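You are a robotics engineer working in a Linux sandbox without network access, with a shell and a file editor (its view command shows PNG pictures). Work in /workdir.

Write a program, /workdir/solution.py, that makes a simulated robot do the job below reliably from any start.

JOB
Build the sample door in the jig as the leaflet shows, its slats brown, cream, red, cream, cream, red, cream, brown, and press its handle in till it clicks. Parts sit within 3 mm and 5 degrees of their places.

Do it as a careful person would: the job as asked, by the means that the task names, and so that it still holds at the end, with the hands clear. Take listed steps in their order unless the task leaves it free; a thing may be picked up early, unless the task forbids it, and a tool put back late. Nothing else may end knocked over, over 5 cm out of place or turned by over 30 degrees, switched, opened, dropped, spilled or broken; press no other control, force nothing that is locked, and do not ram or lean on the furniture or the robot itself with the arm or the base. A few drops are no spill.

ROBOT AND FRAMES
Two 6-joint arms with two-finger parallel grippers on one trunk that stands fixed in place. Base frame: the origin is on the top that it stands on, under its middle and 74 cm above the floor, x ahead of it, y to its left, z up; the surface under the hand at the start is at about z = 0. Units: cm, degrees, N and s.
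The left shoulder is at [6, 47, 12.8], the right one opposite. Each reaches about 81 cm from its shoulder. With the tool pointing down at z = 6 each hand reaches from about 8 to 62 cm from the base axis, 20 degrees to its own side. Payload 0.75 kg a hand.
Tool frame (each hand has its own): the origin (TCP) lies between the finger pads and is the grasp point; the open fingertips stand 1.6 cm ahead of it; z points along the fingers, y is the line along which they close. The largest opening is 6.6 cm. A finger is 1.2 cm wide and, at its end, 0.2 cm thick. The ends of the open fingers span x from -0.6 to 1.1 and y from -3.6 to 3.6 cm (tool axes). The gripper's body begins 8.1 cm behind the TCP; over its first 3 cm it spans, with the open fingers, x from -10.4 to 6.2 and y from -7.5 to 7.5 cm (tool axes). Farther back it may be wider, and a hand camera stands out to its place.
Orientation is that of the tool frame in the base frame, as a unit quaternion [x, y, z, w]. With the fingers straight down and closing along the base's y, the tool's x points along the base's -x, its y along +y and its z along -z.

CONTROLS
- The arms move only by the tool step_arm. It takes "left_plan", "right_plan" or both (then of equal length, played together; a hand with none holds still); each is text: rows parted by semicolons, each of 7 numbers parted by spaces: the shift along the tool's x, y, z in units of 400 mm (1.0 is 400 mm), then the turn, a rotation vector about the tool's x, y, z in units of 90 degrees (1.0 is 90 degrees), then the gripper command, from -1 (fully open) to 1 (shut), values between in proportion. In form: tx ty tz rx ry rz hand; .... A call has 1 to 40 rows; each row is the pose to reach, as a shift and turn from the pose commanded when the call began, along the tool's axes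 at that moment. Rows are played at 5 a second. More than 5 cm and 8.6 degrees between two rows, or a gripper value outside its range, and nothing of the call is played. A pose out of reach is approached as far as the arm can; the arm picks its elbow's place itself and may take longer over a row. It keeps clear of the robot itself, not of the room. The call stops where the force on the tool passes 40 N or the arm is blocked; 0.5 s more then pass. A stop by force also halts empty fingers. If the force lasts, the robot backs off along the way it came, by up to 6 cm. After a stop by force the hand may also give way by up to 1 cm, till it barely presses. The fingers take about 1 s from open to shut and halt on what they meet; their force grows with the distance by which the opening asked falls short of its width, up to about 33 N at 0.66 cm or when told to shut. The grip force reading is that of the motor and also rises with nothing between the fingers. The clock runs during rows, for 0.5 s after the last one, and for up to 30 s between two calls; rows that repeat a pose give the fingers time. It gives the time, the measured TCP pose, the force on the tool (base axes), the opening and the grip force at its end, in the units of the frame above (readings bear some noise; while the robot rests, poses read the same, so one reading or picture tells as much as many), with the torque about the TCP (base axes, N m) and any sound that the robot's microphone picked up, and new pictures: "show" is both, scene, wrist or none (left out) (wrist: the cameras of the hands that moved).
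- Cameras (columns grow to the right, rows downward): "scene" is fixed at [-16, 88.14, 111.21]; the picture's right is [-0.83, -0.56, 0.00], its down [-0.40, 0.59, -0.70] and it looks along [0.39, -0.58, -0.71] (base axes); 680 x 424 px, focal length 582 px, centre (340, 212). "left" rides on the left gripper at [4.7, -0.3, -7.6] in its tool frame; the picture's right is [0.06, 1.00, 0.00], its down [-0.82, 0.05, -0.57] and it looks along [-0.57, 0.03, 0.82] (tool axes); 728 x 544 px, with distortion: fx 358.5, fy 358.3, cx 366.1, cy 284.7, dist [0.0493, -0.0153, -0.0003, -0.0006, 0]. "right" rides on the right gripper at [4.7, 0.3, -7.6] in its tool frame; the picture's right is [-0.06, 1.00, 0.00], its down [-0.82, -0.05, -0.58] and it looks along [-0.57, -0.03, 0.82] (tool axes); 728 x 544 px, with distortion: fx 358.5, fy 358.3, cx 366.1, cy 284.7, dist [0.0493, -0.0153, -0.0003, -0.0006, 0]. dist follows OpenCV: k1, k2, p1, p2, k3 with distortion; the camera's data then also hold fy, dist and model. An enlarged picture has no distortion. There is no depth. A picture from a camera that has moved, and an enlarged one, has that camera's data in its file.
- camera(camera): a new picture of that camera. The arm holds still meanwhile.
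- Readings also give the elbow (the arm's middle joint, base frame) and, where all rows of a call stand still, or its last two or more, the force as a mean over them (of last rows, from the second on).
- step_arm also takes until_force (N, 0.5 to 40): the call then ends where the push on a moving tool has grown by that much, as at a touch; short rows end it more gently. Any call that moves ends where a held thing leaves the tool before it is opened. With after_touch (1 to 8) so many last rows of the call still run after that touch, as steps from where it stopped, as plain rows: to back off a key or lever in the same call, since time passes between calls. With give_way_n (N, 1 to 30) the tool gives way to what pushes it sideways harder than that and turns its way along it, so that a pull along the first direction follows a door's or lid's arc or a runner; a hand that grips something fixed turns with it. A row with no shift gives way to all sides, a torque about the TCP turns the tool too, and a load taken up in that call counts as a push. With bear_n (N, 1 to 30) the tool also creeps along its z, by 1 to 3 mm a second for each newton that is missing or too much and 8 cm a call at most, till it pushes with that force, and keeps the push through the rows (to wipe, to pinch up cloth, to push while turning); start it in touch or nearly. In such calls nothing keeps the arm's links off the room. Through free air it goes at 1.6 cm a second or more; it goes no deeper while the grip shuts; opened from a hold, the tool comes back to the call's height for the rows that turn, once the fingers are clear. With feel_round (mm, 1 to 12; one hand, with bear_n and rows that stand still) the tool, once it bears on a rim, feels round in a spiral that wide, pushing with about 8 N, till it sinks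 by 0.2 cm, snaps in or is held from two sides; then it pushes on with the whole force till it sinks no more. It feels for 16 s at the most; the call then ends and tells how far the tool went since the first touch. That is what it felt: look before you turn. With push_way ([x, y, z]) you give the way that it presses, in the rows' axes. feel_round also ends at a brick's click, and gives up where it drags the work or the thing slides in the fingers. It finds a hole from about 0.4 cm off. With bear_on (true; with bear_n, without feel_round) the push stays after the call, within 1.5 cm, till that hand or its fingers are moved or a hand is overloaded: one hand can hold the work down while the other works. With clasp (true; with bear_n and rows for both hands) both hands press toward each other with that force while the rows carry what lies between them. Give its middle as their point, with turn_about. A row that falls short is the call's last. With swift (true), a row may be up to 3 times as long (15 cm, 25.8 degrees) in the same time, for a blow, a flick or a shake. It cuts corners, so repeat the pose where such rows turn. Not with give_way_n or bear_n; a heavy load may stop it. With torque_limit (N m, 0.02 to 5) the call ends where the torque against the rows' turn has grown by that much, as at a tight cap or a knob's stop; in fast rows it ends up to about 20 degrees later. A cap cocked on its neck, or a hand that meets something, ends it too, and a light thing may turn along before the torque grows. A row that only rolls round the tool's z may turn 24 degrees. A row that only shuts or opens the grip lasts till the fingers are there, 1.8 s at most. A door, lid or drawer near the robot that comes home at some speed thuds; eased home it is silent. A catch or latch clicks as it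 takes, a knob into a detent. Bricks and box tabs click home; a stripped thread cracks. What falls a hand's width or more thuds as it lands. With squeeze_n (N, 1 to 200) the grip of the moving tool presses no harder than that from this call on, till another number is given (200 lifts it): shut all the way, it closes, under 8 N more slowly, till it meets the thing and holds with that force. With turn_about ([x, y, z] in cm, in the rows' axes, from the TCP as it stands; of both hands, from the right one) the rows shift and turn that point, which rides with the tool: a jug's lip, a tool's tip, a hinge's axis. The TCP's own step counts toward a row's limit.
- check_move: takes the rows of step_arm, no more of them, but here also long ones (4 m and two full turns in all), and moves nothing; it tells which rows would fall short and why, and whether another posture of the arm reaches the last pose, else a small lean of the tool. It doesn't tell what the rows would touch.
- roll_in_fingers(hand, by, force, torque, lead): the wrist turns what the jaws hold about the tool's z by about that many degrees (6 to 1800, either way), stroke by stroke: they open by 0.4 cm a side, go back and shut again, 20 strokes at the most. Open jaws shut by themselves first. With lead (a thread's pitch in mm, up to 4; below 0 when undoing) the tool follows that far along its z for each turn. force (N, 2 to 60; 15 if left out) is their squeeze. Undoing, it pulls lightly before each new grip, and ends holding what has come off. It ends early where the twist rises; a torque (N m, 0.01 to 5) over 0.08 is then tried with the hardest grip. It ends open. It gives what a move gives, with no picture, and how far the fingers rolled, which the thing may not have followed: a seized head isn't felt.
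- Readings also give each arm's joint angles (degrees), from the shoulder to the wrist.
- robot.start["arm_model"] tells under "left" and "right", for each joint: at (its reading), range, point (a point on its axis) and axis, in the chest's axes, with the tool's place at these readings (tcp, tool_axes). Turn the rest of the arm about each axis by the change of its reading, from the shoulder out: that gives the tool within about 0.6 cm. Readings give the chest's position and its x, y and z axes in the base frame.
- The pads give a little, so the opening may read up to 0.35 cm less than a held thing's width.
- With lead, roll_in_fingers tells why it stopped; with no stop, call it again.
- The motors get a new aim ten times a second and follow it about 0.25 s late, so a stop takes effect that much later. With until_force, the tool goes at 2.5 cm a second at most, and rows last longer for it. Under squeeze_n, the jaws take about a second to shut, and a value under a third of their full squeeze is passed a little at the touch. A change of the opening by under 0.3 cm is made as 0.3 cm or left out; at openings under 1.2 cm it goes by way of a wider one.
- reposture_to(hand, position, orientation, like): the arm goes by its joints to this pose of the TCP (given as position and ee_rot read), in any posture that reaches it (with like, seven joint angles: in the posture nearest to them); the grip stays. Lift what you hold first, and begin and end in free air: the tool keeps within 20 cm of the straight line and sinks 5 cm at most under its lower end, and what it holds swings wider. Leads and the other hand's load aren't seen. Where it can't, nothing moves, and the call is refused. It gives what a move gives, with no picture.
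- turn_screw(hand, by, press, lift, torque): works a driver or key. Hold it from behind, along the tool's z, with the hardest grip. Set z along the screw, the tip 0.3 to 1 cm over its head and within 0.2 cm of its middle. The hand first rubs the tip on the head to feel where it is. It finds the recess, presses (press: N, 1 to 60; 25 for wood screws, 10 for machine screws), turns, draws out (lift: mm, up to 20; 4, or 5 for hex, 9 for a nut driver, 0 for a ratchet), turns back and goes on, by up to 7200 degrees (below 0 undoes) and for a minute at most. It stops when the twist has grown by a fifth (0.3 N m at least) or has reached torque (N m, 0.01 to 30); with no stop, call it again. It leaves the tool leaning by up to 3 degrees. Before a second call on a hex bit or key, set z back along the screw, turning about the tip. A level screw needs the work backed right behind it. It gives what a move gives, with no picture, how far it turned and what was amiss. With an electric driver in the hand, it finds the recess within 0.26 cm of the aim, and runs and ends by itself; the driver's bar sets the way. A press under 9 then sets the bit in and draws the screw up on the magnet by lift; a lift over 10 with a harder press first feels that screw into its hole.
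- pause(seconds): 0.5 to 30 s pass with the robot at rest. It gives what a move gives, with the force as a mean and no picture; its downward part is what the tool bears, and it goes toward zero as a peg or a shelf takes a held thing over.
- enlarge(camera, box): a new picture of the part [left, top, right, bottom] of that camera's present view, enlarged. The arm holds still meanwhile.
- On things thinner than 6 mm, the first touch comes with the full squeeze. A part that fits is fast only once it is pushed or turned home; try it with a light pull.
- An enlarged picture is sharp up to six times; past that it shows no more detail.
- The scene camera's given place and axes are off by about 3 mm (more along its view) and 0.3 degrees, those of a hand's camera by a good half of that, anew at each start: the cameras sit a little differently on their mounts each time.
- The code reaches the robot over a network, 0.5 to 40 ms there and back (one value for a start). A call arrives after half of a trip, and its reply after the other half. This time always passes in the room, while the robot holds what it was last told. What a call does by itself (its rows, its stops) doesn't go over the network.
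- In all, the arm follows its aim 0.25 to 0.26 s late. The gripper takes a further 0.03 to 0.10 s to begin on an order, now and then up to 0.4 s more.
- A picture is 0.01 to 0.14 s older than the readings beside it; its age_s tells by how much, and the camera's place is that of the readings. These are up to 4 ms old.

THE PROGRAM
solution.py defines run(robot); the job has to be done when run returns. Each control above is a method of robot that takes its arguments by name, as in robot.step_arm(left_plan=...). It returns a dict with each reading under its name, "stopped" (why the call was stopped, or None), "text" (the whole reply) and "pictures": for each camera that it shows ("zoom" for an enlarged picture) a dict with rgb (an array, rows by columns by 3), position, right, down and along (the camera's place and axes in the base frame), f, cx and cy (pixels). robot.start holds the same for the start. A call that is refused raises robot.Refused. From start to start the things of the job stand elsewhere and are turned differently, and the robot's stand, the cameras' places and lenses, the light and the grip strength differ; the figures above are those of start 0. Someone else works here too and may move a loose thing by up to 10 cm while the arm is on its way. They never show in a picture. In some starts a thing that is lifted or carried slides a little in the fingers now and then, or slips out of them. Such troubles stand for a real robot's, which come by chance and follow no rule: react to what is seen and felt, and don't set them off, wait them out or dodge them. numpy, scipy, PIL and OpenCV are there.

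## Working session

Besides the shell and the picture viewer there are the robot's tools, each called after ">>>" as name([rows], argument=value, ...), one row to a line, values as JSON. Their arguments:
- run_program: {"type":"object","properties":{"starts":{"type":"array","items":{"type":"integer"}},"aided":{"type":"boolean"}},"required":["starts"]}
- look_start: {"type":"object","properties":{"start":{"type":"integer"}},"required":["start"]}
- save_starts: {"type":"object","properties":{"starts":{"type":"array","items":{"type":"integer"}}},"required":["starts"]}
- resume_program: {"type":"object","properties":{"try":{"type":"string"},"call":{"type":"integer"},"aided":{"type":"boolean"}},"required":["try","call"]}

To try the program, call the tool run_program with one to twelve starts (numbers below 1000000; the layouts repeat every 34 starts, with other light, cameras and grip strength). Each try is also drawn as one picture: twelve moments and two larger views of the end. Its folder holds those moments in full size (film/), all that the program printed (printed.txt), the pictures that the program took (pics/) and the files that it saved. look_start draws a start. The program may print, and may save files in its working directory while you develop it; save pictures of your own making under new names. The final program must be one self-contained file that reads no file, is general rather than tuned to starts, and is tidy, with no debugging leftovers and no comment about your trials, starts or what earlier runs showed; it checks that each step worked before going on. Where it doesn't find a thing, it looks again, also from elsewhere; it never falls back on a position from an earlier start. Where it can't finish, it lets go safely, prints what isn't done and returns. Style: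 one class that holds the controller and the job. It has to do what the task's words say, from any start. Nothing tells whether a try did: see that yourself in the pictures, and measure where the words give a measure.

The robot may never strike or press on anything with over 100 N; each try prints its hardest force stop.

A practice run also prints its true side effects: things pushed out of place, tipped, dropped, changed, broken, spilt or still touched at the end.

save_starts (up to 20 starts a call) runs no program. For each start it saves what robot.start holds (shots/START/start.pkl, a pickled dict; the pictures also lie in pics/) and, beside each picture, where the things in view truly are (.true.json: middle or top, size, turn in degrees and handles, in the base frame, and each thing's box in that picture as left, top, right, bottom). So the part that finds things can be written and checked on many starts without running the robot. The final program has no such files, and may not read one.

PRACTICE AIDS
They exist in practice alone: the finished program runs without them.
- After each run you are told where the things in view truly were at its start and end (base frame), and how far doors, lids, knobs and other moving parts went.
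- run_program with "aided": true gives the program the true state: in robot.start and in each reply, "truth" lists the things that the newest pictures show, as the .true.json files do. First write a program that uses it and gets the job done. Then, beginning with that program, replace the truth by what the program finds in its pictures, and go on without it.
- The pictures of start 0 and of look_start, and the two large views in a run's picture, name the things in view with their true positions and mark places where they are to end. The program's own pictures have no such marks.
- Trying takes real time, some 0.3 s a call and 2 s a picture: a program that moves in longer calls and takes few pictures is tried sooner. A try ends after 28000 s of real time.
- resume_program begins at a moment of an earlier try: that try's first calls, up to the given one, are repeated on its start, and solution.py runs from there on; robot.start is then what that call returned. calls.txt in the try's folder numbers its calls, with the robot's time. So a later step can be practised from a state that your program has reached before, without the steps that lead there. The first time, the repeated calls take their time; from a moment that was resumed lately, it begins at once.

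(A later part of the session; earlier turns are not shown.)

```bash
cd /workdir; cat src/b_vision.py
```

```text
# ---------------------------------------------------------------- fitting shapes to pictures

def view_of(picture):
    tone = cv2.GaussianBlur(16 * np.sqrt(picture["rgb"].astype(np.float32)), (0, 0), 0.7)
    lens = picture.get("dist")
    return Record(rgb=picture["rgb"], tone=tone, size=np.array(tone.shape[1::-1]), screens=[],
                  pose=frame(picture["position"], [picture[axis] for axis in ("right", "down", "along")]),
                  focal=np.array([picture["f"], picture.get("fy", picture["f"])]),
                  centre=np.array([picture["cx"], picture["cy"]]) - 0.5, lens=np.zeros(4) if lens is None else lens[:4])


def project(view, points, pose=None):
    """The pixels of points; those behind the camera land far outside the picture."""
    local = carry(inverse(view.pose if pose is None else pose), points)
    x, y = np.moveaxis(local[..., :2] / np.maximum(local[..., 2:], 0.5), -1, 0)
    k1, k2, p1, p2 = view.lens
    r = np.minimum(x * x + y * y, 2.5)
    scale = 1 + k1 * r + k2 * r * r
    bent = np.stack([x * scale + 2 * p1 * x * y + p2 * (r + 2 * x * x),
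                     y * scale + 2 * p2 * x * y + p1 * (r + 2 * y * y)], -1)
    return np.where(local[..., 2:] > 0.5, bent * view.focal + view.centre, -1e4)


def in_picture(view, pixels, border=3):
    return ((pixels > border) & (pixels < view.size - border)).all(-1)


def sample(image, pixels):
    places = pixels.reshape(len(pixels), -1, 2).astype(np.float32)
    values = cv2.remap(image, places, None, cv2.INTER_LINEAR, borderMode=cv2.BORDER_REPLICATE)
    return values.reshape(*pixels.shape[:-1], -1)


def screens_of(view, bodies):
    return solids([(view.pose @ T, boxes) for T, boxes in view.screens] + [(b.pose, b.shape.boxes) for b in bodies])


def freedom(movers, about, spread):
    """Lets views and bodies move together in the frame about, by six standard deviations or a matrix root."""
    root = np.diag(spread)[:, np.nonzero(spread)[0]] if np.ndim(spread) == 1 else spread
    return Record(movers=movers, about=about.copy(), root=np.array(root, float))


def visible_sites(view, bodies, others, freedoms):
    """The edge pieces that a view should show, and how each freedom moves them across themselves, in pixels."""
    packed, rows = screens_of(view, bodies + others), []
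    for number, body in enumerate(bodies):
        sites, R = body.shape.sites, body.pose[:3, :3]
        middle, half = carry(body.pose, sites.middle), sites.half @ R.T
        ends = np.stack([middle - half, middle + half])
        pixels = project(view, ends)
        seen = in_picture(view, pixels).all(0) & (length(pixels[1] - pixels[0]) > 1.5)
        for end in ends:
            seen[seen] = ~hidden(packed, (end + 0.06 * sites.out @ R.T)[seen], view.pose[:3, 3])
        middle, along = middle[seen], (pixels[1] - pixels[0])[seen] / 2
        pixel, normal = project(view, middle), unit(along[:, ::-1] * (-1, 1))
        pull = np.stack([((project(view, middle + 1e-3 * e) - pixel) * normal).sum(-1) * 1e3 for e in np.eye(3)], -1)
        slopes = []
        for free in freedoms:
            sign = any(m is body for m in free.movers) - any(m is view for m in free.movers)
            twist = np.radians(np.cross(middle - free.about[:3, 3], pull))
            slopes.append(sign * np.hstack([pull @ free.about[:3, :3], twist @ free.about[:3, :3]]) @ free.root)
        rows.append((pixel, along, normal, np.hstack(slopes), length(pull), sites.edge[seen] + 1000 * number))
    return Record(**dict(zip(("pixel", "along", "normal", "slope", "scale", "edge"), map(np.concatenate, zip(*rows)))))


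def edge_strength(view, sites, offsets):
    """The colour step across each site at these offsets, with only its peaks kept apart, in units of the noise."""
    line = sites.pixel[:, None] + np.linspace(-1, 1, 7)[:, None] * sites.along[:, None]
    across = offsets[:, None] * sites.normal[:, None]
    sides = [sample(view.tone, line[:, None] + (across + side * sites.normal[:, None])[:, :, None]).mean(2)
             for side in (-0.75, 0.75)]
    strength = length(sides[1] - sides[0]) / view.noise
    peak = np.zeros(strength.shape, bool)
    peak[:, 1:-1] = (strength[:, 1:-1] >= strength[:, 2:]) & (strength[:, 1:-1] > strength[:, :-2])
    return strength, peak & in_picture(view, sites.pixel[:, None] + across, 1)


def edge_candidates(view, sites):
    """For each edge of the shapes, the straight lines in the picture that it may be."""
    reach = int(np.clip(3 * length(sites.slope).max(), 5, 70))
    strength, peak = edge_strength(view, sites, np.arange(-reach, reach + 1.0))
    evidence = np.where(peak, np.clip(np.log(strength / 2.5 + 1e-6), -0.5, 1.6), -0.5)
    evidence = np.maximum(evidence, maximum_filter(evidence, (1, 3)) * 0.8 - 0.1)
    evidence = np.pad(evidence, ((0, 0), (reach + 2, reach + 2)), constant_values=-0.5)
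    lines = []
    for edge in np.unique(sites.edge):
        index = np.nonzero(sites.edge == edge)[0]
        slope, run = sites.slope[index[[0, -1]]], length(sites.pixel[index] - sites.pixel[index[0]])
        spread, swing = length(slope.mean(0)) + 1, length(slope[1] - slope[0]) / 2 + 0.3
        offset, tilt = np.meshgrid(*[np.arange(-n, n + 1) for n in np.minimum([3 * spread, 3 * swing], reach).astype(int)])
        place = offset[..., None] + tilt[..., None] * (2 * run / max(run[-1], 1e-6) - 1)
        score = evidence[index, np.rint(place).astype(int) + 2 * reach + 2].sum(-1) * 2.2 / len(index) ** 0.5
        rank = score - 0.5 * (offset / spread) ** 2 - 0.5 * (tilt / swing) ** 2
        good = (rank == maximum_filter(rank, (5, 3))) & (score > 0.7)
        best = np.argsort(-rank[good])[:7]
        if len(best):
            lines.append(Record(slope=slope, ends=np.stack([offset - tilt, offset + tilt], -1)[good][best],
                                score=score[good][best], noise=0.9 + 0.03 * spread + 0.015 * sites.scale[index].mean()))
    return lines


def best_match(lines, start, width=150):
    """Beam search for the choice of lines that one motion explains best."""
    mean, spread, score = -start[None], np.eye(len(start))[None], np.zeros(1)
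    for line in sorted(lines, key=lambda line: -line.score.max()):
        cross = spread @ line.slope.T
        weight = inverse(line.slope @ cross + line.noise ** 2 * np.eye(2))
        miss = line.ends - (mean @ line.slope.T)[:, None]
        gain = (line.score - 0.5 * (miss @ weight * miss).sum(-1)
                + 0.5 * np.log(np.linalg.det(weight) * line.noise ** 4)[:, None])
        sure = (np.linalg.det(weight) * line.noise ** 4 > 0.1) & (gain.max(1) > 0)
        options = score[:, None] + np.c_[np.where(sure, -1e3, 0), np.where(gain > -4, gain, -1e3)]
        keep = np.argsort(-options.ravel())[:width]
        parent, choice = np.divmod(keep[options.ravel()[keep] > options.max() - 40], options.shape[1])
        blend = (cross @ weight)[parent] * (choice > 0)[:, None, None]
        mean = mean[parent] + (blend @ miss[parent, choice - 1][..., None])[..., 0]
        spread, score = spread[parent] - blend @ np.swapaxes(cross[parent], 1, 2), options[parent, choice]
    return start + mean[0]


def fit_edges(views, bodies, others, freedoms):
    """Moves views and bodies, as their freedoms allow, till the bodies' edges lie on those in the pictures.

    The other bodies only hide edges. Each body gets the number of its pieces of edge that were in view and the
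    share of them that was found; each freedom gets its step and the covariance that is left of that step.
    """
    starts = {id(mover): (mover, mover.pose.copy()) for free in freedoms for mover in free.movers}
    cuts = np.cumsum([0] + [free.root.shape[1] for free in freedoms])
    state = np.zeros(cuts[-1])
    offsets = np.arange(-4, 4.1, 0.5)
    for view in views:
        view.noise = max(1.0, np.median(length(view.tone[::5, 2::5] - view.tone[::5, :-2:5])) * 0.5)
    for tolerance in (None, None, 1.5, 1.0, 0.7, 0.7):
        sights = [(view, visible_sites(view, bodies, others, freedoms)) for view in views]
        sights = [(view, sites) for view, sites in sights if len(sites.edge)]
        if tolerance is None:
            state = best_match([line for sight in sights for line in edge_candidates(*sight)], state)
        else:
            normal, pull, tally = np.eye(len(state)), -state, np.zeros((2, len(bodies)))
            for view, sites in sights:
                strength, peak = edge_strength(view, sites, offsets)
                noise = tolerance * (0.8 + 0.01 * sites.scale)
                near = peak * np.minimum(strength, 8) / (1 + (offsets / noise[:, None]) ** 2)
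                pick = np.clip(near.argmax(1), 1, len(offsets) - 2)
                low, top, high = (strength[np.arange(len(pick)), pick + k] for k in (-1, 0, 1))
                miss = offsets[pick] + np.clip(0.25 * (low - high) / np.minimum(low - 2 * top + high, -1e-6), -0.5, 0.5)
                real = np.clip(top / 3 - 0.6, 0, 1) * peak.any(1)
                weight = real / (noise ** 2 + miss ** 2)
                normal += sites.slope.T @ (sites.slope * weight[:, None])
                pull += sites.slope.T @ (weight * miss)
                found = (real > 0.3) & (abs(miss) < 2 * noise)
                tally += [np.bincount(sites.edge // 1000, w, len(bodies)) for w in (None, found)]
            state = state + np.linalg.solve(normal, pull)
        for mover, pose in starts.values():
            mover.pose = pose
        for free, a, b in zip(freedoms, cuts, cuts[1:]):
            free.step = free.root @ state[a:b]
            for mover in free.movers:
                mover.pose = free.about @ pose_of(free.step) @ inverse(free.about) @ mover.pose
    for free, a, b in zip(freedoms, cuts, cuts[1:]):
        free.left = free.root @ inverse(normal)[a:b, a:b] @ free.root.T
    for body, shown, found in zip(bodies, *tally):
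        body.shown, body.found = shown, found / max(shown, 1)


# ---------------------------------------------------------------- finding things in a picture

EDGE_BINS = 12
# How much lighter, redder and yellower than the bench each stuff looks, as logarithms.
TINTS = {
    "bench": box((-1.2, 0.17), (-0.09, 0.055), 0.13),
    "cream": box((0.11, 1), (-0.17, 0.08), (-0.11, 0.3)),
    "red": box((-1.5, 0.2), (0.28, 1), (-0.2, 0.4)),
    "brown": box((-2, -0.2), (0.05, 0.28), (-0.2, 0.2)),
    "oak": box((-1.3, -0.04), (0.025, 0.22), (-0.2, 0.17)),
    "brass": box(3, (-0.3, 0.6), (0.25, 3)),
    "green": box((-1.3, 0.2), (-0.7, -0.16), 0.3),
    "paper": box((-0.45, 1.5), (-0.3, 0.02), (-0.7, -0.1)),
}
STUFFS = {"slat": ("cream", "red", "brown"), "rail": ("oak",), "slotted rail": ("oak",), "stile": ("oak",),
          "handle": ("brass",), "stand": ("green",), "jig": ("green",), "leaflet": ("paper",)}


def on_level(view, pixels, height):
    """The points at this height that the pixels show; rays that never get there land far away."""
    matrix = np.array([[view.focal[0], 0, view.centre[0]], [0, view.focal[1], view.centre[1]], [0, 0, 1]])
    flat = cv2.undistortPoints(pixels.reshape(-1, 1, 2).astype(float), matrix, np.array(view.lens, float))[:, 0]
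    rays = (np.c_[flat, np.ones(len(flat))] @ view.pose[:3, :3].T).reshape(pixels.shape[:-1] + (3,))
    return view.pose[:3, 3] + rays * (height - view.pose[2, 3]) / np.minimum(rays[..., 2:], -1e-3)


def on_bench(points):
    return (abs(points[..., :2] - (28, 0)) < (42, 62)).all(-1)


def tints_of(view, bench):
    """How much lighter, redder and yellower each pixel is than the bench around it; bench marks every fourth pixel."""
    red, green, blue = np.moveaxis(2 * np.log(view.tone + 8), -1, 0)
    tints = np.dstack([green, red - green, green - blue])
    coarse, unclipped = tints[2::4, 2::4], view.tone[2::4, 2::4, 0] < 252
    wooden = bench & unclipped & (coarse[..., 1] > 0.02) & (coarse[..., 2] > 0.03)
    base = np.zeros_like(coarse) + np.median(coarse[wooden] if wooden.any() else coarse.reshape(-1, 3), 0)
    for spread, dark, light in ((16, -0.6, 0.4), (9, -0.3, 0.2), (6, -0.17, 0.12)):
        off = coarse - base
        off[..., 1:] *= unclipped[..., None]
        plain = bench & (abs(off[..., 1:]) < (0.04, 0.08)).all(-1) & (off[..., 0] > dark) & (off[..., 0] < light)
        sums = np.dstack([off, np.ones_like(off[..., 0])]) * plain[..., None]
        near, wide = (cv2.GaussianBlur(sums, (0, 0), s) for s in (spread, 20))
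        base += np.dstack([near[..., :1] / (near[..., 3:] + 0.02), wide[..., 1:3] / (wide[..., 3:] + 0.02)])
    tints -= cv2.resize(base, view.size)
    tints[..., 1] = np.where(view.tone[..., 0] < 252, tints[..., 1], np.maximum(tints[..., 1], 0))
    return tints


def likeness(tints, stuff):
    """From 1 where the tints lie well within those of this stuff to -1 where they lie well outside."""
    low, high = TINTS[stuff]
    return np.clip((np.minimum(tints - low, high - tints) / (0.08, 0.025, 0.05)).min(-1), -1, 1)


def look_up(view, points):
    x, y = np.moveaxis(np.rint(project(view, points)).clip(0, view.size - 1).astype(int), -1, 0)
    return view.tints[y, x], view.free[y, x]


def hollow_score(view, model, poses):
    """From 1 where a shape's slot or groove shows dark between its lips to -1 where it should show and doesn't."""
    spots = [(x, y, model.half[2]) for y in (0, -0.6, 0.6) for x in np.linspace(-0.9, 0.9, 8) * model.hollow]
    tints, seen = (a.reshape(len(poses), 3, 8, -1) for a in look_up(view, carry(poses, spots)))
    darker = tints[:, 1:, :, 0].min(1) - tints[:, 0, :, 0]
    facing = unit(carry(inverse(poses), view.pose[None, :3, 3]))[:, 0, 2]
    return (np.clip(darker / 0.12 - 1, -1, 1) * seen.all((1, 3))).mean(1) * np.clip(facing / 0.25 - 0.6, 0, 1)


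def shows_slot(view, pose):
    """Whether a close view shows a narrow stripe, the slot, in the top of a rail in this pose; None if it doesn't tell."""
    spots = carry(pose, [(x, y, 1.5) for y in np.linspace(-0.6, 0.6, 13) for x in np.linspace(-2.7, 2.7, 10)])
    pixels, eye = project(view, spots), view.pose[:3, 3]
    seen = (in_picture(view, pixels) & ~hidden(screens_of(view, []), spots, eye)).reshape(13, -1).all(0)
    if seen.sum() < 3 or unit(eye - pose[:3, 3]) @ pose[:3, 2] < 0.3:
        return None
    tones = sample(view.tone, pixels.reshape(13, -1, 2))[:, seen]
    middle = tones[4:-4]
    contrast = np.median(((middle - tones[:-8]) * (middle - tones[8:])).sum(-1) / (middle ** 2).sum(-1), 1).max()
    return True if contrast > 0.075 ** 2 else False if contrast < 0.045 ** 2 else None


def outline_score(view, model, stuffs, poses):
    """For poses of a shape: how well the picture bears them out, the stuff that fits best and the share in view."""
    sites = model.sites
    middle, half, out = sites.middle[sites.convex], sites.half[sites.convex], sites.out[sites.convex]
    facing = unit(carry(inverse(poses), view.pose[None, :3, 3]) - middle) * out
    which, site = np.nonzero(facing.max(-1) > 0)
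    front, back = facing[which, site].max(-1), facing[which, site].min(-1)
    centres, halves, outs = (carry(poses, points)[which, site] for points in (middle, middle + half, middle + 0.3 * out))
    centre, along = project(view, centres), project(view, halves) - project(view, centres)
    x, y = np.rint(centre).clip(0, view.size - 1).astype(int).T
    edge = view.edges[np.rint(np.arctan2(along[:, 1], along[:, 0]) / np.pi * EDGE_BINS).astype(int) % EDGE_BINS, y, x]
    weight = np.minimum(length(along) / 2.5, 1) * np.minimum(front / 0.3, 1) * np.where(half[site, 0] > 0, 1, 1.5)
    tints, free = look_up(view, outs)
    rim = weight * view.free[y, x] * free * (back < 0) * (centres[:, 2] < 8)

    def mean(values, weights):
        return np.bincount(which, values * weights, len(poses)) / (np.bincount(which, weights, len(poses)) + 1.5)
    top, seen = look_up(view, carry(poses, top_of(model, poses[0])))
    fills = np.array([(likeness(top, stuff) * seen).sum(1) / (seen.sum(1) + 1.5) for stuff in stuffs])
    around = np.max([likeness(tints, ground) for ground in view.grounds], 0)
    score = 2 * mean(edge, weight * view.free[y, x]) + 1.5 * fills.max(0) + mean(around, rim)
    score += 0.7 * hollow_score(view, model, poses) if model.hollow else 0
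    return score / 4.5, fills.argmax(0), mean(view.free[y, x], weight)


def prepare_search(view, bodies, ledges=()):
    """Gives a view its line segments and maps of its edges, its tints and what the bodies and the robot leave free.

    The bodies' green tops at the heights in ledges count as free, too.
    """
    grid, packed = np.stack(np.meshgrid(*[np.arange(2, n, 4) for n in view.size]), -1), screens_of(view, bodies)

    def open_down_to(height):
        return ~hidden(packed, on_level(view, grid, height).reshape(-1, 3), view.pose[:3, 3]).reshape(grid.shape[:2])
    areas = [open_down_to(0)] + [open_down_to(height + 0.05) & ~open_down_to(height - 0.05) for height in ledges]
    areas = [cv2.erode(area.astype(np.uint8), np.ones((3, 3))) for area in areas]
    view.tints = tints_of(view, (areas[0] > 0) & on_bench(on_level(view, grid, 0)))
    view.grounds = ("bench", "green") if ledges else ("bench",)
    view.free = cv2.resize(sum(areas), view.size, interpolation=cv2.INTER_NEAREST) > 0
    view.free[:3], view.free[-3:], view.free[:, :3], view.free[:, -3:] = False, False, False, False
    gx, gy = (cv2.Sobel(view.tone, -1, *order, scale=1.5 / 8) for order in ((1, 0), (0, 1)))
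    maps, steps, total = [], np.linspace(-3.5, 3.5, 15), np.ones((1, 3))
    for angle in np.arange(EDGE_BINS) * np.pi / EDGE_BINS:
        cos, sin, streak = float(np.cos(angle)), float(np.sin(angle)), np.zeros((9, 9), np.float32)
        np.add.at(streak, tuple(np.rint(4 + np.outer((sin, cos), steps)).astype(int)), 1 / len(steps))
        across, along = (np.sqrt(cv2.transform(cv2.filter2D(a * gx + b * gy, -1, streak) ** 2, total))
                         for a, b in ((-sin, cos), (cos, sin)))
        ridge = across - 0.7 * cv2.GaussianBlur(across, (0, 0), 3.0) - along
        evidence = np.clip(np.log(np.maximum(ridge, 1e-3) / 1.5), -1, 1.2)
        maps.append(np.maximum(evidence, cv2.dilate(evidence, np.ones((3, 3))) - 0.4))
    view.edges = np.array(maps)
    finder = cv2.createLineSegmentDetector(quant=1.2)
    found = [finder.detect(view.tone[..., k].astype(np.uint8))[0] for k in (0, 2)]
    segments = np.concatenate([np.zeros((0, 1, 4))] + [lines for lines in found if lines is not None]).reshape(-1, 2, 2)
    middle = segments.mean(1).astype(int).clip(0, view.size - 1)
    view.segments = segments[view.free[middle[:, 1], middle[:, 0]] & (length(segments[:, 1] - segments[:, 0]) > 18)]


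def guesses(view, model, rest):
    """Poses of a resting shape that put one of its long edges on a line segment of the picture, from either end."""
    sites, segments, poses = model.sites, np.concatenate([view.segments, view.segments[:, ::-1]]), []
    for edge in np.unique(sites.edge[sites.convex & (sites.half[:, 0] > 0)]):
        middles, halves = sites.middle[sites.edge == edge], sites.half[sites.edge == edge]
        half = halves.sum(0) / 0.72
        ends = carry(rest, middles.mean(0) + np.array([-half, half]))
        for start, stop in (ends, ends[::-1]) if half[0] > 0.6 * model.half[0] else ():
            first, share = on_level(view, segments[:, 0], start[2]), np.ones(len(segments))
            for _ in range(3):
                run = on_level(view, segments[:, 1], start[2] + np.minimum(share, 1)[:, None] * (stop[2] - start[2])) - first
                share = length(run) / length(stop - start)
            found = shift(*first.T) @ turn("z", heading_of(run) - heading_of(stop - start)) @ shift(*-start)
            poses.append(found[(share > 0.2) & (share < 1.15) & on_bench(found[:, :3, 3])])
    return np.concatenate(poses)


def polish(view, kind, rest, poses, random):
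    """Moves places on the bench to where the picture bears a resting thing out best; gives them as sightings."""
    model, stuffs, sway = SHAPES[kind], STUFFS[kind], (np.arange(24) % 2)[:, None]
    for scale in (1, 0.6, 0.3, 0.15):
        along, across, angle = random.normal(0, scale, (3, 24, len(poses))) * (np.arange(24) > 0)[:, None]
        tries = poses @ shift(1.6 * along * (1 - 0.8 * sway), 0.25 * across * sway, 0) @ turn("z", 1.5 * angle * sway)
        rated = [a.reshape(24, -1) for a in outline_score(view, model, stuffs, tries.reshape(-1, 4, 4) @ rest)]
        best = (rated[0] + 0.3 * np.minimum(rated[2], 0.6)).argmax(0)
        poses, scores, choices, shares = (a[best, np.arange(len(poses))] for a in (tries, *rated))
    ranks = scores + 0.6 * shares - 0.005 * length(poses[:, :3, 3] - view.pose[:3, 3])
    return [Record(kind=kind, shape=model, pose=pose @ rest, stuff=stuffs[choice], score=score, share=share, rank=rank,
                   inspected=False, examined=False)
            for pose, choice, score, share, rank in zip(poses, choices, scores, shares, ranks)]


def search(view, kind, rest, random, count=20):
    """The likely sightings of a resting thing in a prepared view."""
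    poses, best = guesses(view, SHAPES[kind], rest) if len(view.segments) else [], []
    if len(poses):
        top, seen = look_up(view, carry(poses @ rest, top_of(SHAPES[kind], rest)[::4]))
        poses = poses[np.max([((likeness(top, stuff) > 0) * seen).sum(1) for stuff in STUFFS[kind]], 0) >= 2]
    if len(poses):
        score, _, share = outline_score(view, SHAPES[kind], STUFFS[kind], poses @ rest)
        rank = score + 0.3 * np.minimum(share, 0.6)
        while len(best) < count and rank.max() > 0.25:
            best.append(poses[rank.argmax()])
            near = inverse(best[-1]) @ poses
            rank[(abs(near[:, :2, 3]) < (3, 0.5)).all(1) & (near[:, 0, 0] > 0.995)] = -np.inf
    return polish(view, kind, rest, np.array(best), random) if best else []


def covered(view, thing, others):
    """The share of a thing's top that lies, in the picture, within the other things."""
    if not others:
        return 0.0
    eye, spots = view.pose[:3, 3], carry(thing.pose, top_of(thing.shape, thing.pose))
    beyond = eye + (spots - eye) * (1 + 8 / length(spots - eye))[:, None]
    return hidden(solids([(other.pose, other.shape.bounds + [[-0.2], [0.2]]) for other in others]), beyond, eye).mean()


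def overlap(view, thing, other):
    return max(covered(view, thing, [other]), covered(view, other, [thing]))
```

```bash
cd /workdir; cat src/c_control.py
```

```text
# ---------------------------------------------------------------- the controller and the job

# What may be amiss in an arm, as standard deviations: its foot, its camera's mount, and for each joint an offset,
# a give under load and a wave. The first three numbers place both arms against the jig.
ARM_DOUBT = np.r_[0.25, 0.25, 0.2, 0.2, 0.2, 0.2, 0.17, 0.17, 0.2, 0.2, 0.2, 0.2,
                  1.5, 1.5, 1.5, 3, 3, 3, 0, 0.1, 0.1, 0.7, 0.7, 0.7, [0.25] * 12]
DOUBT = np.r_[2, 2, 4, ARM_DOUBT, ARM_DOUBT]
CAMERA_DOUBT = np.array([0.12, 0.12, 0.12, 0.15, 0.15, 0.15])
JOINT_WEIGHT = np.array([1.3, 1.2, 1.0, 0.5, 0.6, 0.35])
FRICTION, SAG = np.array([0.13, 0.6, 0.42, 0.17, 0.17, 0.15]), 0.14
BENCH = np.stack(np.meshgrid(np.arange(-6, 70, 3.0), np.arange(-60, 58, 3.0), 0, indexing="ij"), -1)[:, :, 0]
PARKED = {hand: np.array([0.0, -25, 105, 0, 100, 0]) for hand in HANDS}


class Setback(Exception):
    """A step didn't work out; the job goes on from what is then seen."""


class Stuck(Exception):
    """The job can't go on."""


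class DoorBuilder:
    def __init__(self, robot):
        self.robot, self.reading = robot, robot.start
        self.random = np.random.default_rng(1)
        self.errors, self.doubt = np.zeros(len(DOUBT)), np.diag(DOUBT ** 2)
        self.arms = {}
        for hand in HANDS:
            tool, lens = self.read_pose(hand), view_of(robot.start["pictures"][hand])
            self.arms[hand] = Record(aim=tool, adrift=True, goal=self.read_joints(hand), way=np.zeros(6),
                                     trim=np.zeros(6), opening=OPEN, held=None,
                                     mount=inverse(tool) @ lens.pose, lens=lens)
        self.jig, self.loose, self.built, self.confirmed, self.clicked = None, [], [], 0, False
        self.fixtures, self.unseen, self.surveyed = {}, np.ones(BENCH.shape[:2]), False
        self.disturbed, self.failed_grasps = False, []

    # ------------------------------------------------------------ where the arms truly are

    def read_pose(self, hand):
        return frame(self.reading[hand + "_position"], Rotation.from_quat(self.reading[hand + "_ee_rot"]).as_matrix().T)

    def read_joints(self, hand):
        return joints_for(shoulder_of(hand), self.read_pose(hand))

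    def width(self, hand):
        return self.reading[hand + "_grip_width"]

    def span(self, hand):
        """The opening that the fingers have or are about to get, whichever is wider."""
        return max(self.width(hand), self.arms[hand].opening)

    def arm_errors(self, hand, errors=None):
        errors = self.errors if errors is None else errors
        first = 3 + len(ARM_DOUBT) * HANDS.index(hand)
        return errors[..., first:first + len(ARM_DOUBT)].reshape(errors.shape[:-1] + (-1, 6)).swapaxes(0, -2)

    def shoulder(self, hand, errors=None):
        x, y, angle = (self.errors if errors is None else errors)[..., :3].T
        common = shift(36 + x, y, 0) @ turn("z", angle) @ shift(-36, 0, 0)
        return common @ shoulder_of(hand) @ pose_of(self.arm_errors(hand, errors)[0])

    def bend(self, hand, read, errors=None):
        """By how much the joints truly differ from their readings."""
        offset, give, sine, cosine = self.arm_errors(hand, errors)[2:]
        return offset + give * gravity_load(read) + sine * np.sin(np.radians(read)) + cosine * np.cos(np.radians(read))

    def mount(self, hand, errors=None):
        return self.arms[hand].mount @ pose_of(self.arm_errors(hand, errors)[1])

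    def camera_pose(self, hand, read, errors=None):
        joints = read + self.bend(hand, read, errors)
        return link_poses(self.shoulder(hand, errors), joints)[2] @ self.mount(hand, errors)

    def joints(self, hand):
        read = self.read_joints(hand)
        return read + self.bend(hand, read)

    def tool(self, hand):
        return link_poses(self.shoulder(hand), self.joints(hand))[2]

    def solve(self, hand, tools):
        return joints_for(self.shoulder(hand), tools)

    def take_picture(self, hand, points=None):
        """A picture from a hand; with points, enlarged to just hold them."""
        if points is None:
            picture = self.robot.camera(camera=hand)["pictures"][hand]
        else:
            lens = self.arms[hand].lens
            pixels = project(lens, points, self.tool(hand) @ self.mount(hand)).clip(0, lens.size)
            half = lens.size * np.clip((np.ptp(pixels, axis=0) / lens.size).max() / 2, 0.12, 0.5)
            middle = ((pixels.min(0) + pixels.max(0)) / 2).clip(half, lens.size - half)
            window = np.rint(np.r_[middle - half, middle + half]).astype(int).tolist()
            picture = self.robot.enlarge(camera=hand, box=window)["pictures"]["zoom"]
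        view = view_of(picture)
        view.hand, view.read = hand, joints_for(shoulder_of(hand), view.pose @ inverse(self.arms[hand].mount))
        view.pose = self.camera_pose(hand, view.read)
        view.screens = self.screens(hand, view.pose)
        return view

    def screens(self, hand, camera):
        """The robot's own boxes, a little larger, as seen from a camera."""
        pad = np.array([[-1] * 3, [1] * 3])
        own, opening = self.arm_boxes(hand), self.width(hand) + (0.42 if self.arms[hand].held else 0)
        return ([(inverse(self.mount(hand)), finger_boxes(opening) + 0.06 * pad)]
                + [(inverse(camera) @ T, boxes + 0.2 * pad)
                   for T, boxes in own[:2] + self.arm_boxes(OTHER[hand]) + [(np.eye(4), FURNITURE)]])

    def camera_freedom(self, view, riders=()):
        """Puts a view where the arm's model has it, and gives the freedom that the model leaves it."""
        view.pose = self.camera_pose(view.hand, view.read)
        nudged = self.camera_pose(view.hand, view.read, self.errors + 0.01 * np.eye(len(DOUBT)))
        slope = step_of(inverse(view.pose) @ nudged).T / 0.01
        spread = slope @ self.doubt @ slope.T
        spread += np.diag(CAMERA_DOUBT ** 2 + 0.003 * np.diag(spread))
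        free = freedom([view, *riders], view.pose, np.linalg.cholesky(spread))
        free.slope = slope
        return free

    def learn(self, free):
        """Improves the arm's model by what a fit has found out about its camera."""
        spread = free.root @ free.root.T
        gain = self.doubt @ free.slope.T @ inverse(spread)
        self.errors = self.errors + gain @ free.step
        self.doubt = self.doubt - gain @ (spread - free.left) @ gain.T

    # ------------------------------------------------------------ keeping clear

    def arm_boxes(self, hand, joints=None, opening=None):
        upper, fore, tool = link_poses(self.shoulder(hand), self.joints(hand) if joints is None else joints)
        fingers = finger_boxes(self.width(hand) if opening is None else opening)
        return [(upper, UPPER_ARM_BOXES), (fore, FOREARM_BOXES), (tool, HAND_BOXES), (tool, fingers)]

    def fixed(self):
        return [self.jig, *self.fixtures.values(), *self.built]

    def things(self):
        return self.fixed() + self.loose

    def room(self, without=()):
        """Everything that stands in the arms' way, as pairs of a pose and boxes."""
        pairs = [(np.eye(4), TABLE), (np.eye(4), FURNITURE)]
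        leaflet = self.fixtures.get("leaflet")
        if leaflet:
            wall = box((leaflet.pose[0, 3] + 19, 150), 150, (0, 150))
            pairs += [(leaflet.pose, box(22, (0, 15), (0, 30))), (np.eye(4), wall)]
        else:
            pairs += [(np.eye(4), UNSEEN_BACK)]
        pairs += [(self.jig.pose, JIG_HULL)] if self.jig else [(np.eye(4), box(70, 40, (0, 8)))]
        things = self.loose + self.built + [thing for thing in self.fixtures.values() if thing is not leaflet]
        return pairs + [(thing.pose, thing.shape.bounds) for thing in things if not among(thing, without)]

    def other_arm(self, hand):
        other = OTHER[hand]
        held = self.arms[other].held
        return self.arm_boxes(other) + ([(self.tool(other) @ held.grasp, held.shape.bounds)] if held else [])

    def gap_meter(self, hand, pairs, opening=None, held=None):
        """A function that gives, for rows of joint angles, how far the arm and its load stay from the boxes."""
        packed, shoulder = solids(pairs), self.shoulder(hand)
        tool = [ARM_SPHERES[2], finger_spheres(self.span(hand) if opening is None else opening)]
        if held is not None:
            tool.append(np.c_[carry(held.grasp, held.shape.spheres[:, :3]), held.shape.spheres[:, 3]])
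        spheres = ARM_SPHERES[:2] + [np.vstack(tool)]
        radii = np.concatenate([s[:, 3] for s in spheres])

        def gaps(joints):
            links = link_poses(shoulder, np.reshape(joints, (-1, 6)))
            return gap_to(packed, np.concatenate([carry(T, s[:, :3]) for T, s in zip(links, spheres)], 1), radii)
        return gaps

    def gap_to_other(self, hand, joints=None):
        """How near an arm and its load come to the other arm, now or in these rows of joint angles."""
        gaps = self.gap_meter(hand, self.other_arm(hand), held=self.arms[hand].held)
        return gaps(self.joints(hand) if joints is None else joints).min()

    def find_path(self, hand, goal, tries=150):
        """Corners of a way in joint angles that keeps clear of everything, or None."""
        start, held = self.joints(hand), self.arms[hand].held
        meter = self.gap_meter(hand, self.room() + self.other_arm(hand), held=held)
        ends = np.array([start, goal])

        def gaps(joints):
            own = np.minimum(own_gap(joints), load_gap(joints, held) if held else np.inf)
            return np.minimum(meter(joints), own + 1.5)

        def cost(a, b):
            return length((a - b) * JOINT_WEIGHT)

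        def clear(a, b):
            rows = np.linspace(a, b, 2 + int(cost(a, b) / 2.5))
            need = np.minimum(3.0, (end_gaps - 0.15 + 0.12 * cost(rows[:, None], ends)).min(1))
            return all((gaps(rows[k::4]) >= need[k::4]).all() for k in range(min(4, len(rows))))

        end_gaps = gaps(ends)
        if end_gaps[1] < -0.5:
            return None
        if clear(start, goal):
            return [start, goal]
        trees, found = [[[start]], [[goal]]], []
        for attempt in range(tries):
            side = attempt % 2
            branch = trees[side][int(len(trees[side]) * self.random.random() ** 3)]
            node = branch[-1] + (ends[1 - side] - branch[-1]) * self.random.uniform(0, 0.6)
            node = np.clip(node + self.random.normal(0, 1, 6) * self.random.uniform(4, 20) / JOINT_WEIGHT
                           - (0, 8, 0, 0, 0, 0), *JOINT_RANGE)
            if gaps(node)[0] < 3 or not clear(branch[-1], node):
                continue
            trees[side].append(branch + [node])
            for twig in sorted(trees[1 - side], key=lambda twig: cost(twig[-1], node) + 15 * len(twig))[:2]:
                if clear(node, twig[-1]):
                    found.append((branch + [node] + twig[::-1])[::1 - 2 * side])
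                    break
            if len(found) >= 4:
                break
        if not found:
            return None
        way = min(found, key=lambda way: sum(cost(a, b) + 8 for a, b in itertools.pairwise(way)))
        for k in list(range(len(way) - 2, 0, -1)):
            if clear(way[k - 1], way[k + 1]):
                del way[k]
        for k, share in itertools.product(range(1, len(way) - 1), (0.5, 0.3)):
            node = way[k] + share * ((way[k - 1] + way[k + 1]) / 2 - way[k])
            if clear(way[k - 1], node) and clear(node, way[k + 1]):
                way[k] = node
        return way

    # ------------------------------------------------------------ moving

    def send(self, hand, aims):
        """Plays these aims as rows, with more rows where they lie far apart. True if nothing cut it short."""
        arm, rows = self.arms[hand], []
        for before, after in itertools.pairwise([arm.aim, *aims]):
            far, angle = apart(before, after)
            count = 1 + int(max(far / 4.8, angle / 8.2))
            rows += list(between(before, after, np.arange(1, count + 1) / count))
        while rows:
            steps = step_of(inverse(arm.aim) @ np.array(rows[:40]))
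            count = np.argmax(np.r_[length(steps[:, 3:]), 180] > 150)
            numbers = np.c_[steps[:count] / ([40] * 3 + [90] * 3), np.full(count, 1 - 2 * arm.opening / OPEN)]
            plan = ";".join(" ".join(f"{number:.6f}" for number in row) for row in numbers)
            self.reading = self.robot.step_arm(**{hand + "_plan": plan})
            arm.aim, rows = rows[count - 1], rows[count:]
            self.clicked |= any(sound in str(self.reading.get("heard")) for sound in ("snap", "click"))
            if self.reading["stopped"] or "out of reach" in self.reading["text"]:
                arm.aim, arm.goal, arm.adrift = self.read_pose(hand), self.read_joints(hand), True
                return False
        return True

    def anchor(self, hand):
        """Gives the arm an aim that is known exactly, which it isn't at the start or after a stop."""
        arm, aim = self.arms[hand], shift(0, 0, 0.5) @ self.read_pose(hand)
        try:
            self.reading = self.robot.reposture_to(hand=hand, position=aim[:3, 3].tolist(),
                                                   orientation=Rotation.from_matrix(aim[:3, :3]).as_quat().tolist(),
                                                   like=list(self.reading[hand + "_joint angles"]))
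        except self.robot.Refused:
            return
        arm.aim, arm.goal, arm.adrift = aim, self.read_joints(hand), bool(self.reading["stopped"])

    def play(self, hand, joints):
        """Takes the arm through rows of true joint angles, with its aim ahead by what friction and weight take."""
        arm = self.arms[hand]
        read = joints - self.bend(hand, joints - self.bend(hand, joints))
        aims = read + arm.trim - SAG * gravity_load(read)
        for row, aim in zip(read, aims):
            arm.way, arm.goal = np.clip(arm.way + (row - arm.goal) / 0.06, -1, 1), row
            aim += FRICTION * arm.way
        return self.send(hand, link_poses(shoulder_of(hand), aims)[2])

    def glide(self, hand, tools, pace=1.5):
        """Moves the tool on straight lines through these poses, by about pace cm a row."""
        rows, here = [], link_poses(self.shoulder(hand), self.arms[hand].goal + self.bend(hand, self.arms[hand].goal))[2]
        for before, after in itertools.pairwise([here, *tools]):
            far, angle = apart(before, after)
            count = int(np.ceil(max(far, angle / 4, 0.01) / pace))
            rows += list(between(before, after, np.arange(1, count + 1) / count))
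        joints = self.solve(hand, np.array(rows))
        if slack(joints).min() < -2.5:
            raise Setback(f"the {hand} arm can't follow this line")
        crowded = self.gap_to_other(hand, joints) < min(1.2, self.gap_to_other(hand) - 0.1)
        if crowded and not self.arms[OTHER[hand]].held and not self.step_aside(OTHER[hand]):
            raise Setback(f"the {OTHER[hand]} arm can't get out of the way")
        return self.play(hand, joints)

    def step_aside(self, hand):
        """Takes an arm back to its own side; False if there is no free way."""
        way = self.find_path(hand, PARKED[hand], 400)
        if way is not None:
            self.follow(hand, way)
        return way is not None

    def settle(self, hand, tool, within=0.12, tries=5):
        """Nudges the joints till the tool is at this pose or meets something; gives the distance that is left.

        The wrist moves in jerks, so the big joints make up for it.
        """
        arm, trim = self.arms[hand], self.arms[hand].trim
        for attempt in range(tries + 1):
            now, wanted = self.tool(hand), tool.copy()
            far, angle = apart(now, tool)
            if unit(now[:3, 3] - tool[:3, 3]) @ self.reading[hand + "_force"] > 12:
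                arm.trim = trim
                self.glide(hand, [now])
                break
            if attempt == tries or (far < within and angle < 0.55):
                break
            if angle < 0.45:
                wanted[:3, :3] = now[:3, :3]
            error = np.clip(self.solve(hand, wanted) - self.joints(hand), -1.5, 1.5)
            error[3:] *= abs(error[3:]) > 0.17
            way = np.where(abs(error) > 0.04, np.sign(error), arm.way)
            nudge = error * (1 if attempt < 2 else 0.75) + 0.85 * FRICTION * (way - arm.way)
            aim = joints_for(shoulder_of(hand), arm.aim) + nudge
            arm.way, arm.goal = way, self.read_joints(hand) + error
            arm.trim = np.clip(aim - arm.goal + SAG * gravity_load(arm.goal) - FRICTION * way, -1.5, 1.5)
            if not self.play(hand, (arm.goal + self.bend(hand, arm.goal))[None]):
                return np.inf
        return far

    def grip(self, hand, opening):
        arm = self.arms[hand]
        arm.opening = min(opening, OPEN)
        self.send(hand, [arm.aim])
        for _ in range(3):
            before = self.width(hand)
            if abs(before - arm.opening) < 0.2:
                break
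            self.send(hand, [arm.aim])
            if abs(self.width(hand) - before) < 0.03:
                break

    def follow(self, hand, way):
        """Goes along the corners of a way, easing into and out of each."""
        if self.arms[hand].adrift:
            self.anchor(hand)
        rows = []
        for a, b in itertools.pairwise(way):
            fine = np.linspace(a, b, 30)
            far, angle = apart(*(link_poses(np.eye(4), part)[2] for part in (fine[:-1], fine[1:])))
            effort = np.max([far / 4.2, angle / 7.6, np.full(29, abs(b - a).max() / 29 / 9)], 0) + 1e-6
            effort = np.r_[0, np.cumsum(effort)]
            strides = np.minimum(np.arange(1, np.ceil(effort[-1]) + 3), 2.5)
            strides = np.minimum(strides, strides[::-1])
            shares = np.interp(np.cumsum(strides) / strides.sum(), effort / effort[-1], np.linspace(0, 1, 30))
            rows += list(a + np.outer(shares, b - a))
        self.arms[hand].trim = np.zeros(6)
        if not self.play(hand, np.array(rows)):
            raise Setback(f"the {hand} arm was stopped on its way")

    def go(self, hand, goal, then=()):
        """Moves an arm to these joint angles; the other makes way for that, and for the rows that then follow."""
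        other = OTHER[hand]
        crowded = self.gap_to_other(hand, np.vstack([goal, *then])) < (0.3 if self.arms[other].held else 2)
        way = None if crowded else self.find_path(hand, goal)
        if way is None and not self.arms[other].held and not self.step_aside(other) and self.step_aside(hand):
            self.step_aside(other)
        if way is None and self.gap_to_other(hand, goal) > 0.3:
            way = self.find_path(hand, goal, 500)
        if way is None:
            raise Setback(f"no free way for the {hand} arm")
        self.follow(hand, way)

    # ------------------------------------------------------------ looking

    def viewpoint(self, hand, points, toward, distance, leeway=15.0, avoid=(), glass=(), without=()):
        """Joint angles at which a hand's camera sees the points, from about this direction and distance, or None.

        The boxes in avoid are kept clear of and looked past; those in glass and the things in without are only kept clear of.
        """
        count, middle = 1500, points.mean(0)
        back = unit(unit(np.array(toward, float)) + self.random.normal(0, np.radians(leeway), (count, 3)))
        far = distance * self.random.uniform(0.85, 1.3, count)
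        right = unit(np.cross(back, self.random.normal(size=(count, 3))))
        cameras = shift(*(middle + back * far[:, None]).T)
        cameras[:, :3, :3] = np.stack([right, np.cross(right, back), -back], -1)
        cameras = cameras @ turn("x", -self.random.uniform(5, 28, count))
        mount = self.mount(hand)
        joints = self.solve(hand, cameras @ inverse(mount))
        cost = (np.degrees(np.arccos(np.clip(back @ unit(np.array(toward, float)), -1, 1))) / leeway
                + 3 * abs(far / distance - 1) + length((joints - self.joints(hand)) * JOINT_WEIGHT) / 60)
        lens = self.arms[hand].lens
        pixels = project(lens, points, cameras)
        fingers = solids([(inverse(mount), finger_boxes(self.span(hand)))])
        chosen = np.nonzero(slack(joints) > 3)[0]
        local = carry(inverse(cameras[chosen]), points)
        seen = in_picture(lens, pixels[chosen], 15) & ~hidden(fingers, local.reshape(-1, 3), np.zeros(3)).reshape(local.shape[:2])
        cost[chosen] += 8 * (1 - seen.mean(1))
        gaps = self.gap_meter(hand, self.room() + [*avoid, *glass], held=self.arms[hand].held)
        blockers, best = solids(self.room(without)[1:] + list(avoid)), (np.inf, None)
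        for k in chosen[np.argsort(cost[chosen])][:120]:
            if cost[k] < best[0] and gaps(joints[k])[0] > 2.5:
                best = min(best, (cost[k] + 8 * hidden(blockers, points, cameras[k, :3, 3]).mean(), k))
        if best[1] is None and leeway < 45:
            return self.viewpoint(hand, points, toward, 1.05 * distance, leeway + 12, avoid, glass, without)
        return None if best[1] is None else joints[best[1]]

    def sight_jig(self, view):
        """Fits the jig in a view and learns from it where that arm truly is."""
        free = self.camera_freedom(view)
        fit_edges([view], [self.jig], self.things()[1:], [free])
        good = self.jig.shown > 50 and self.jig.found > 0.75
        if good:
            self.learn(free)
        return good
```

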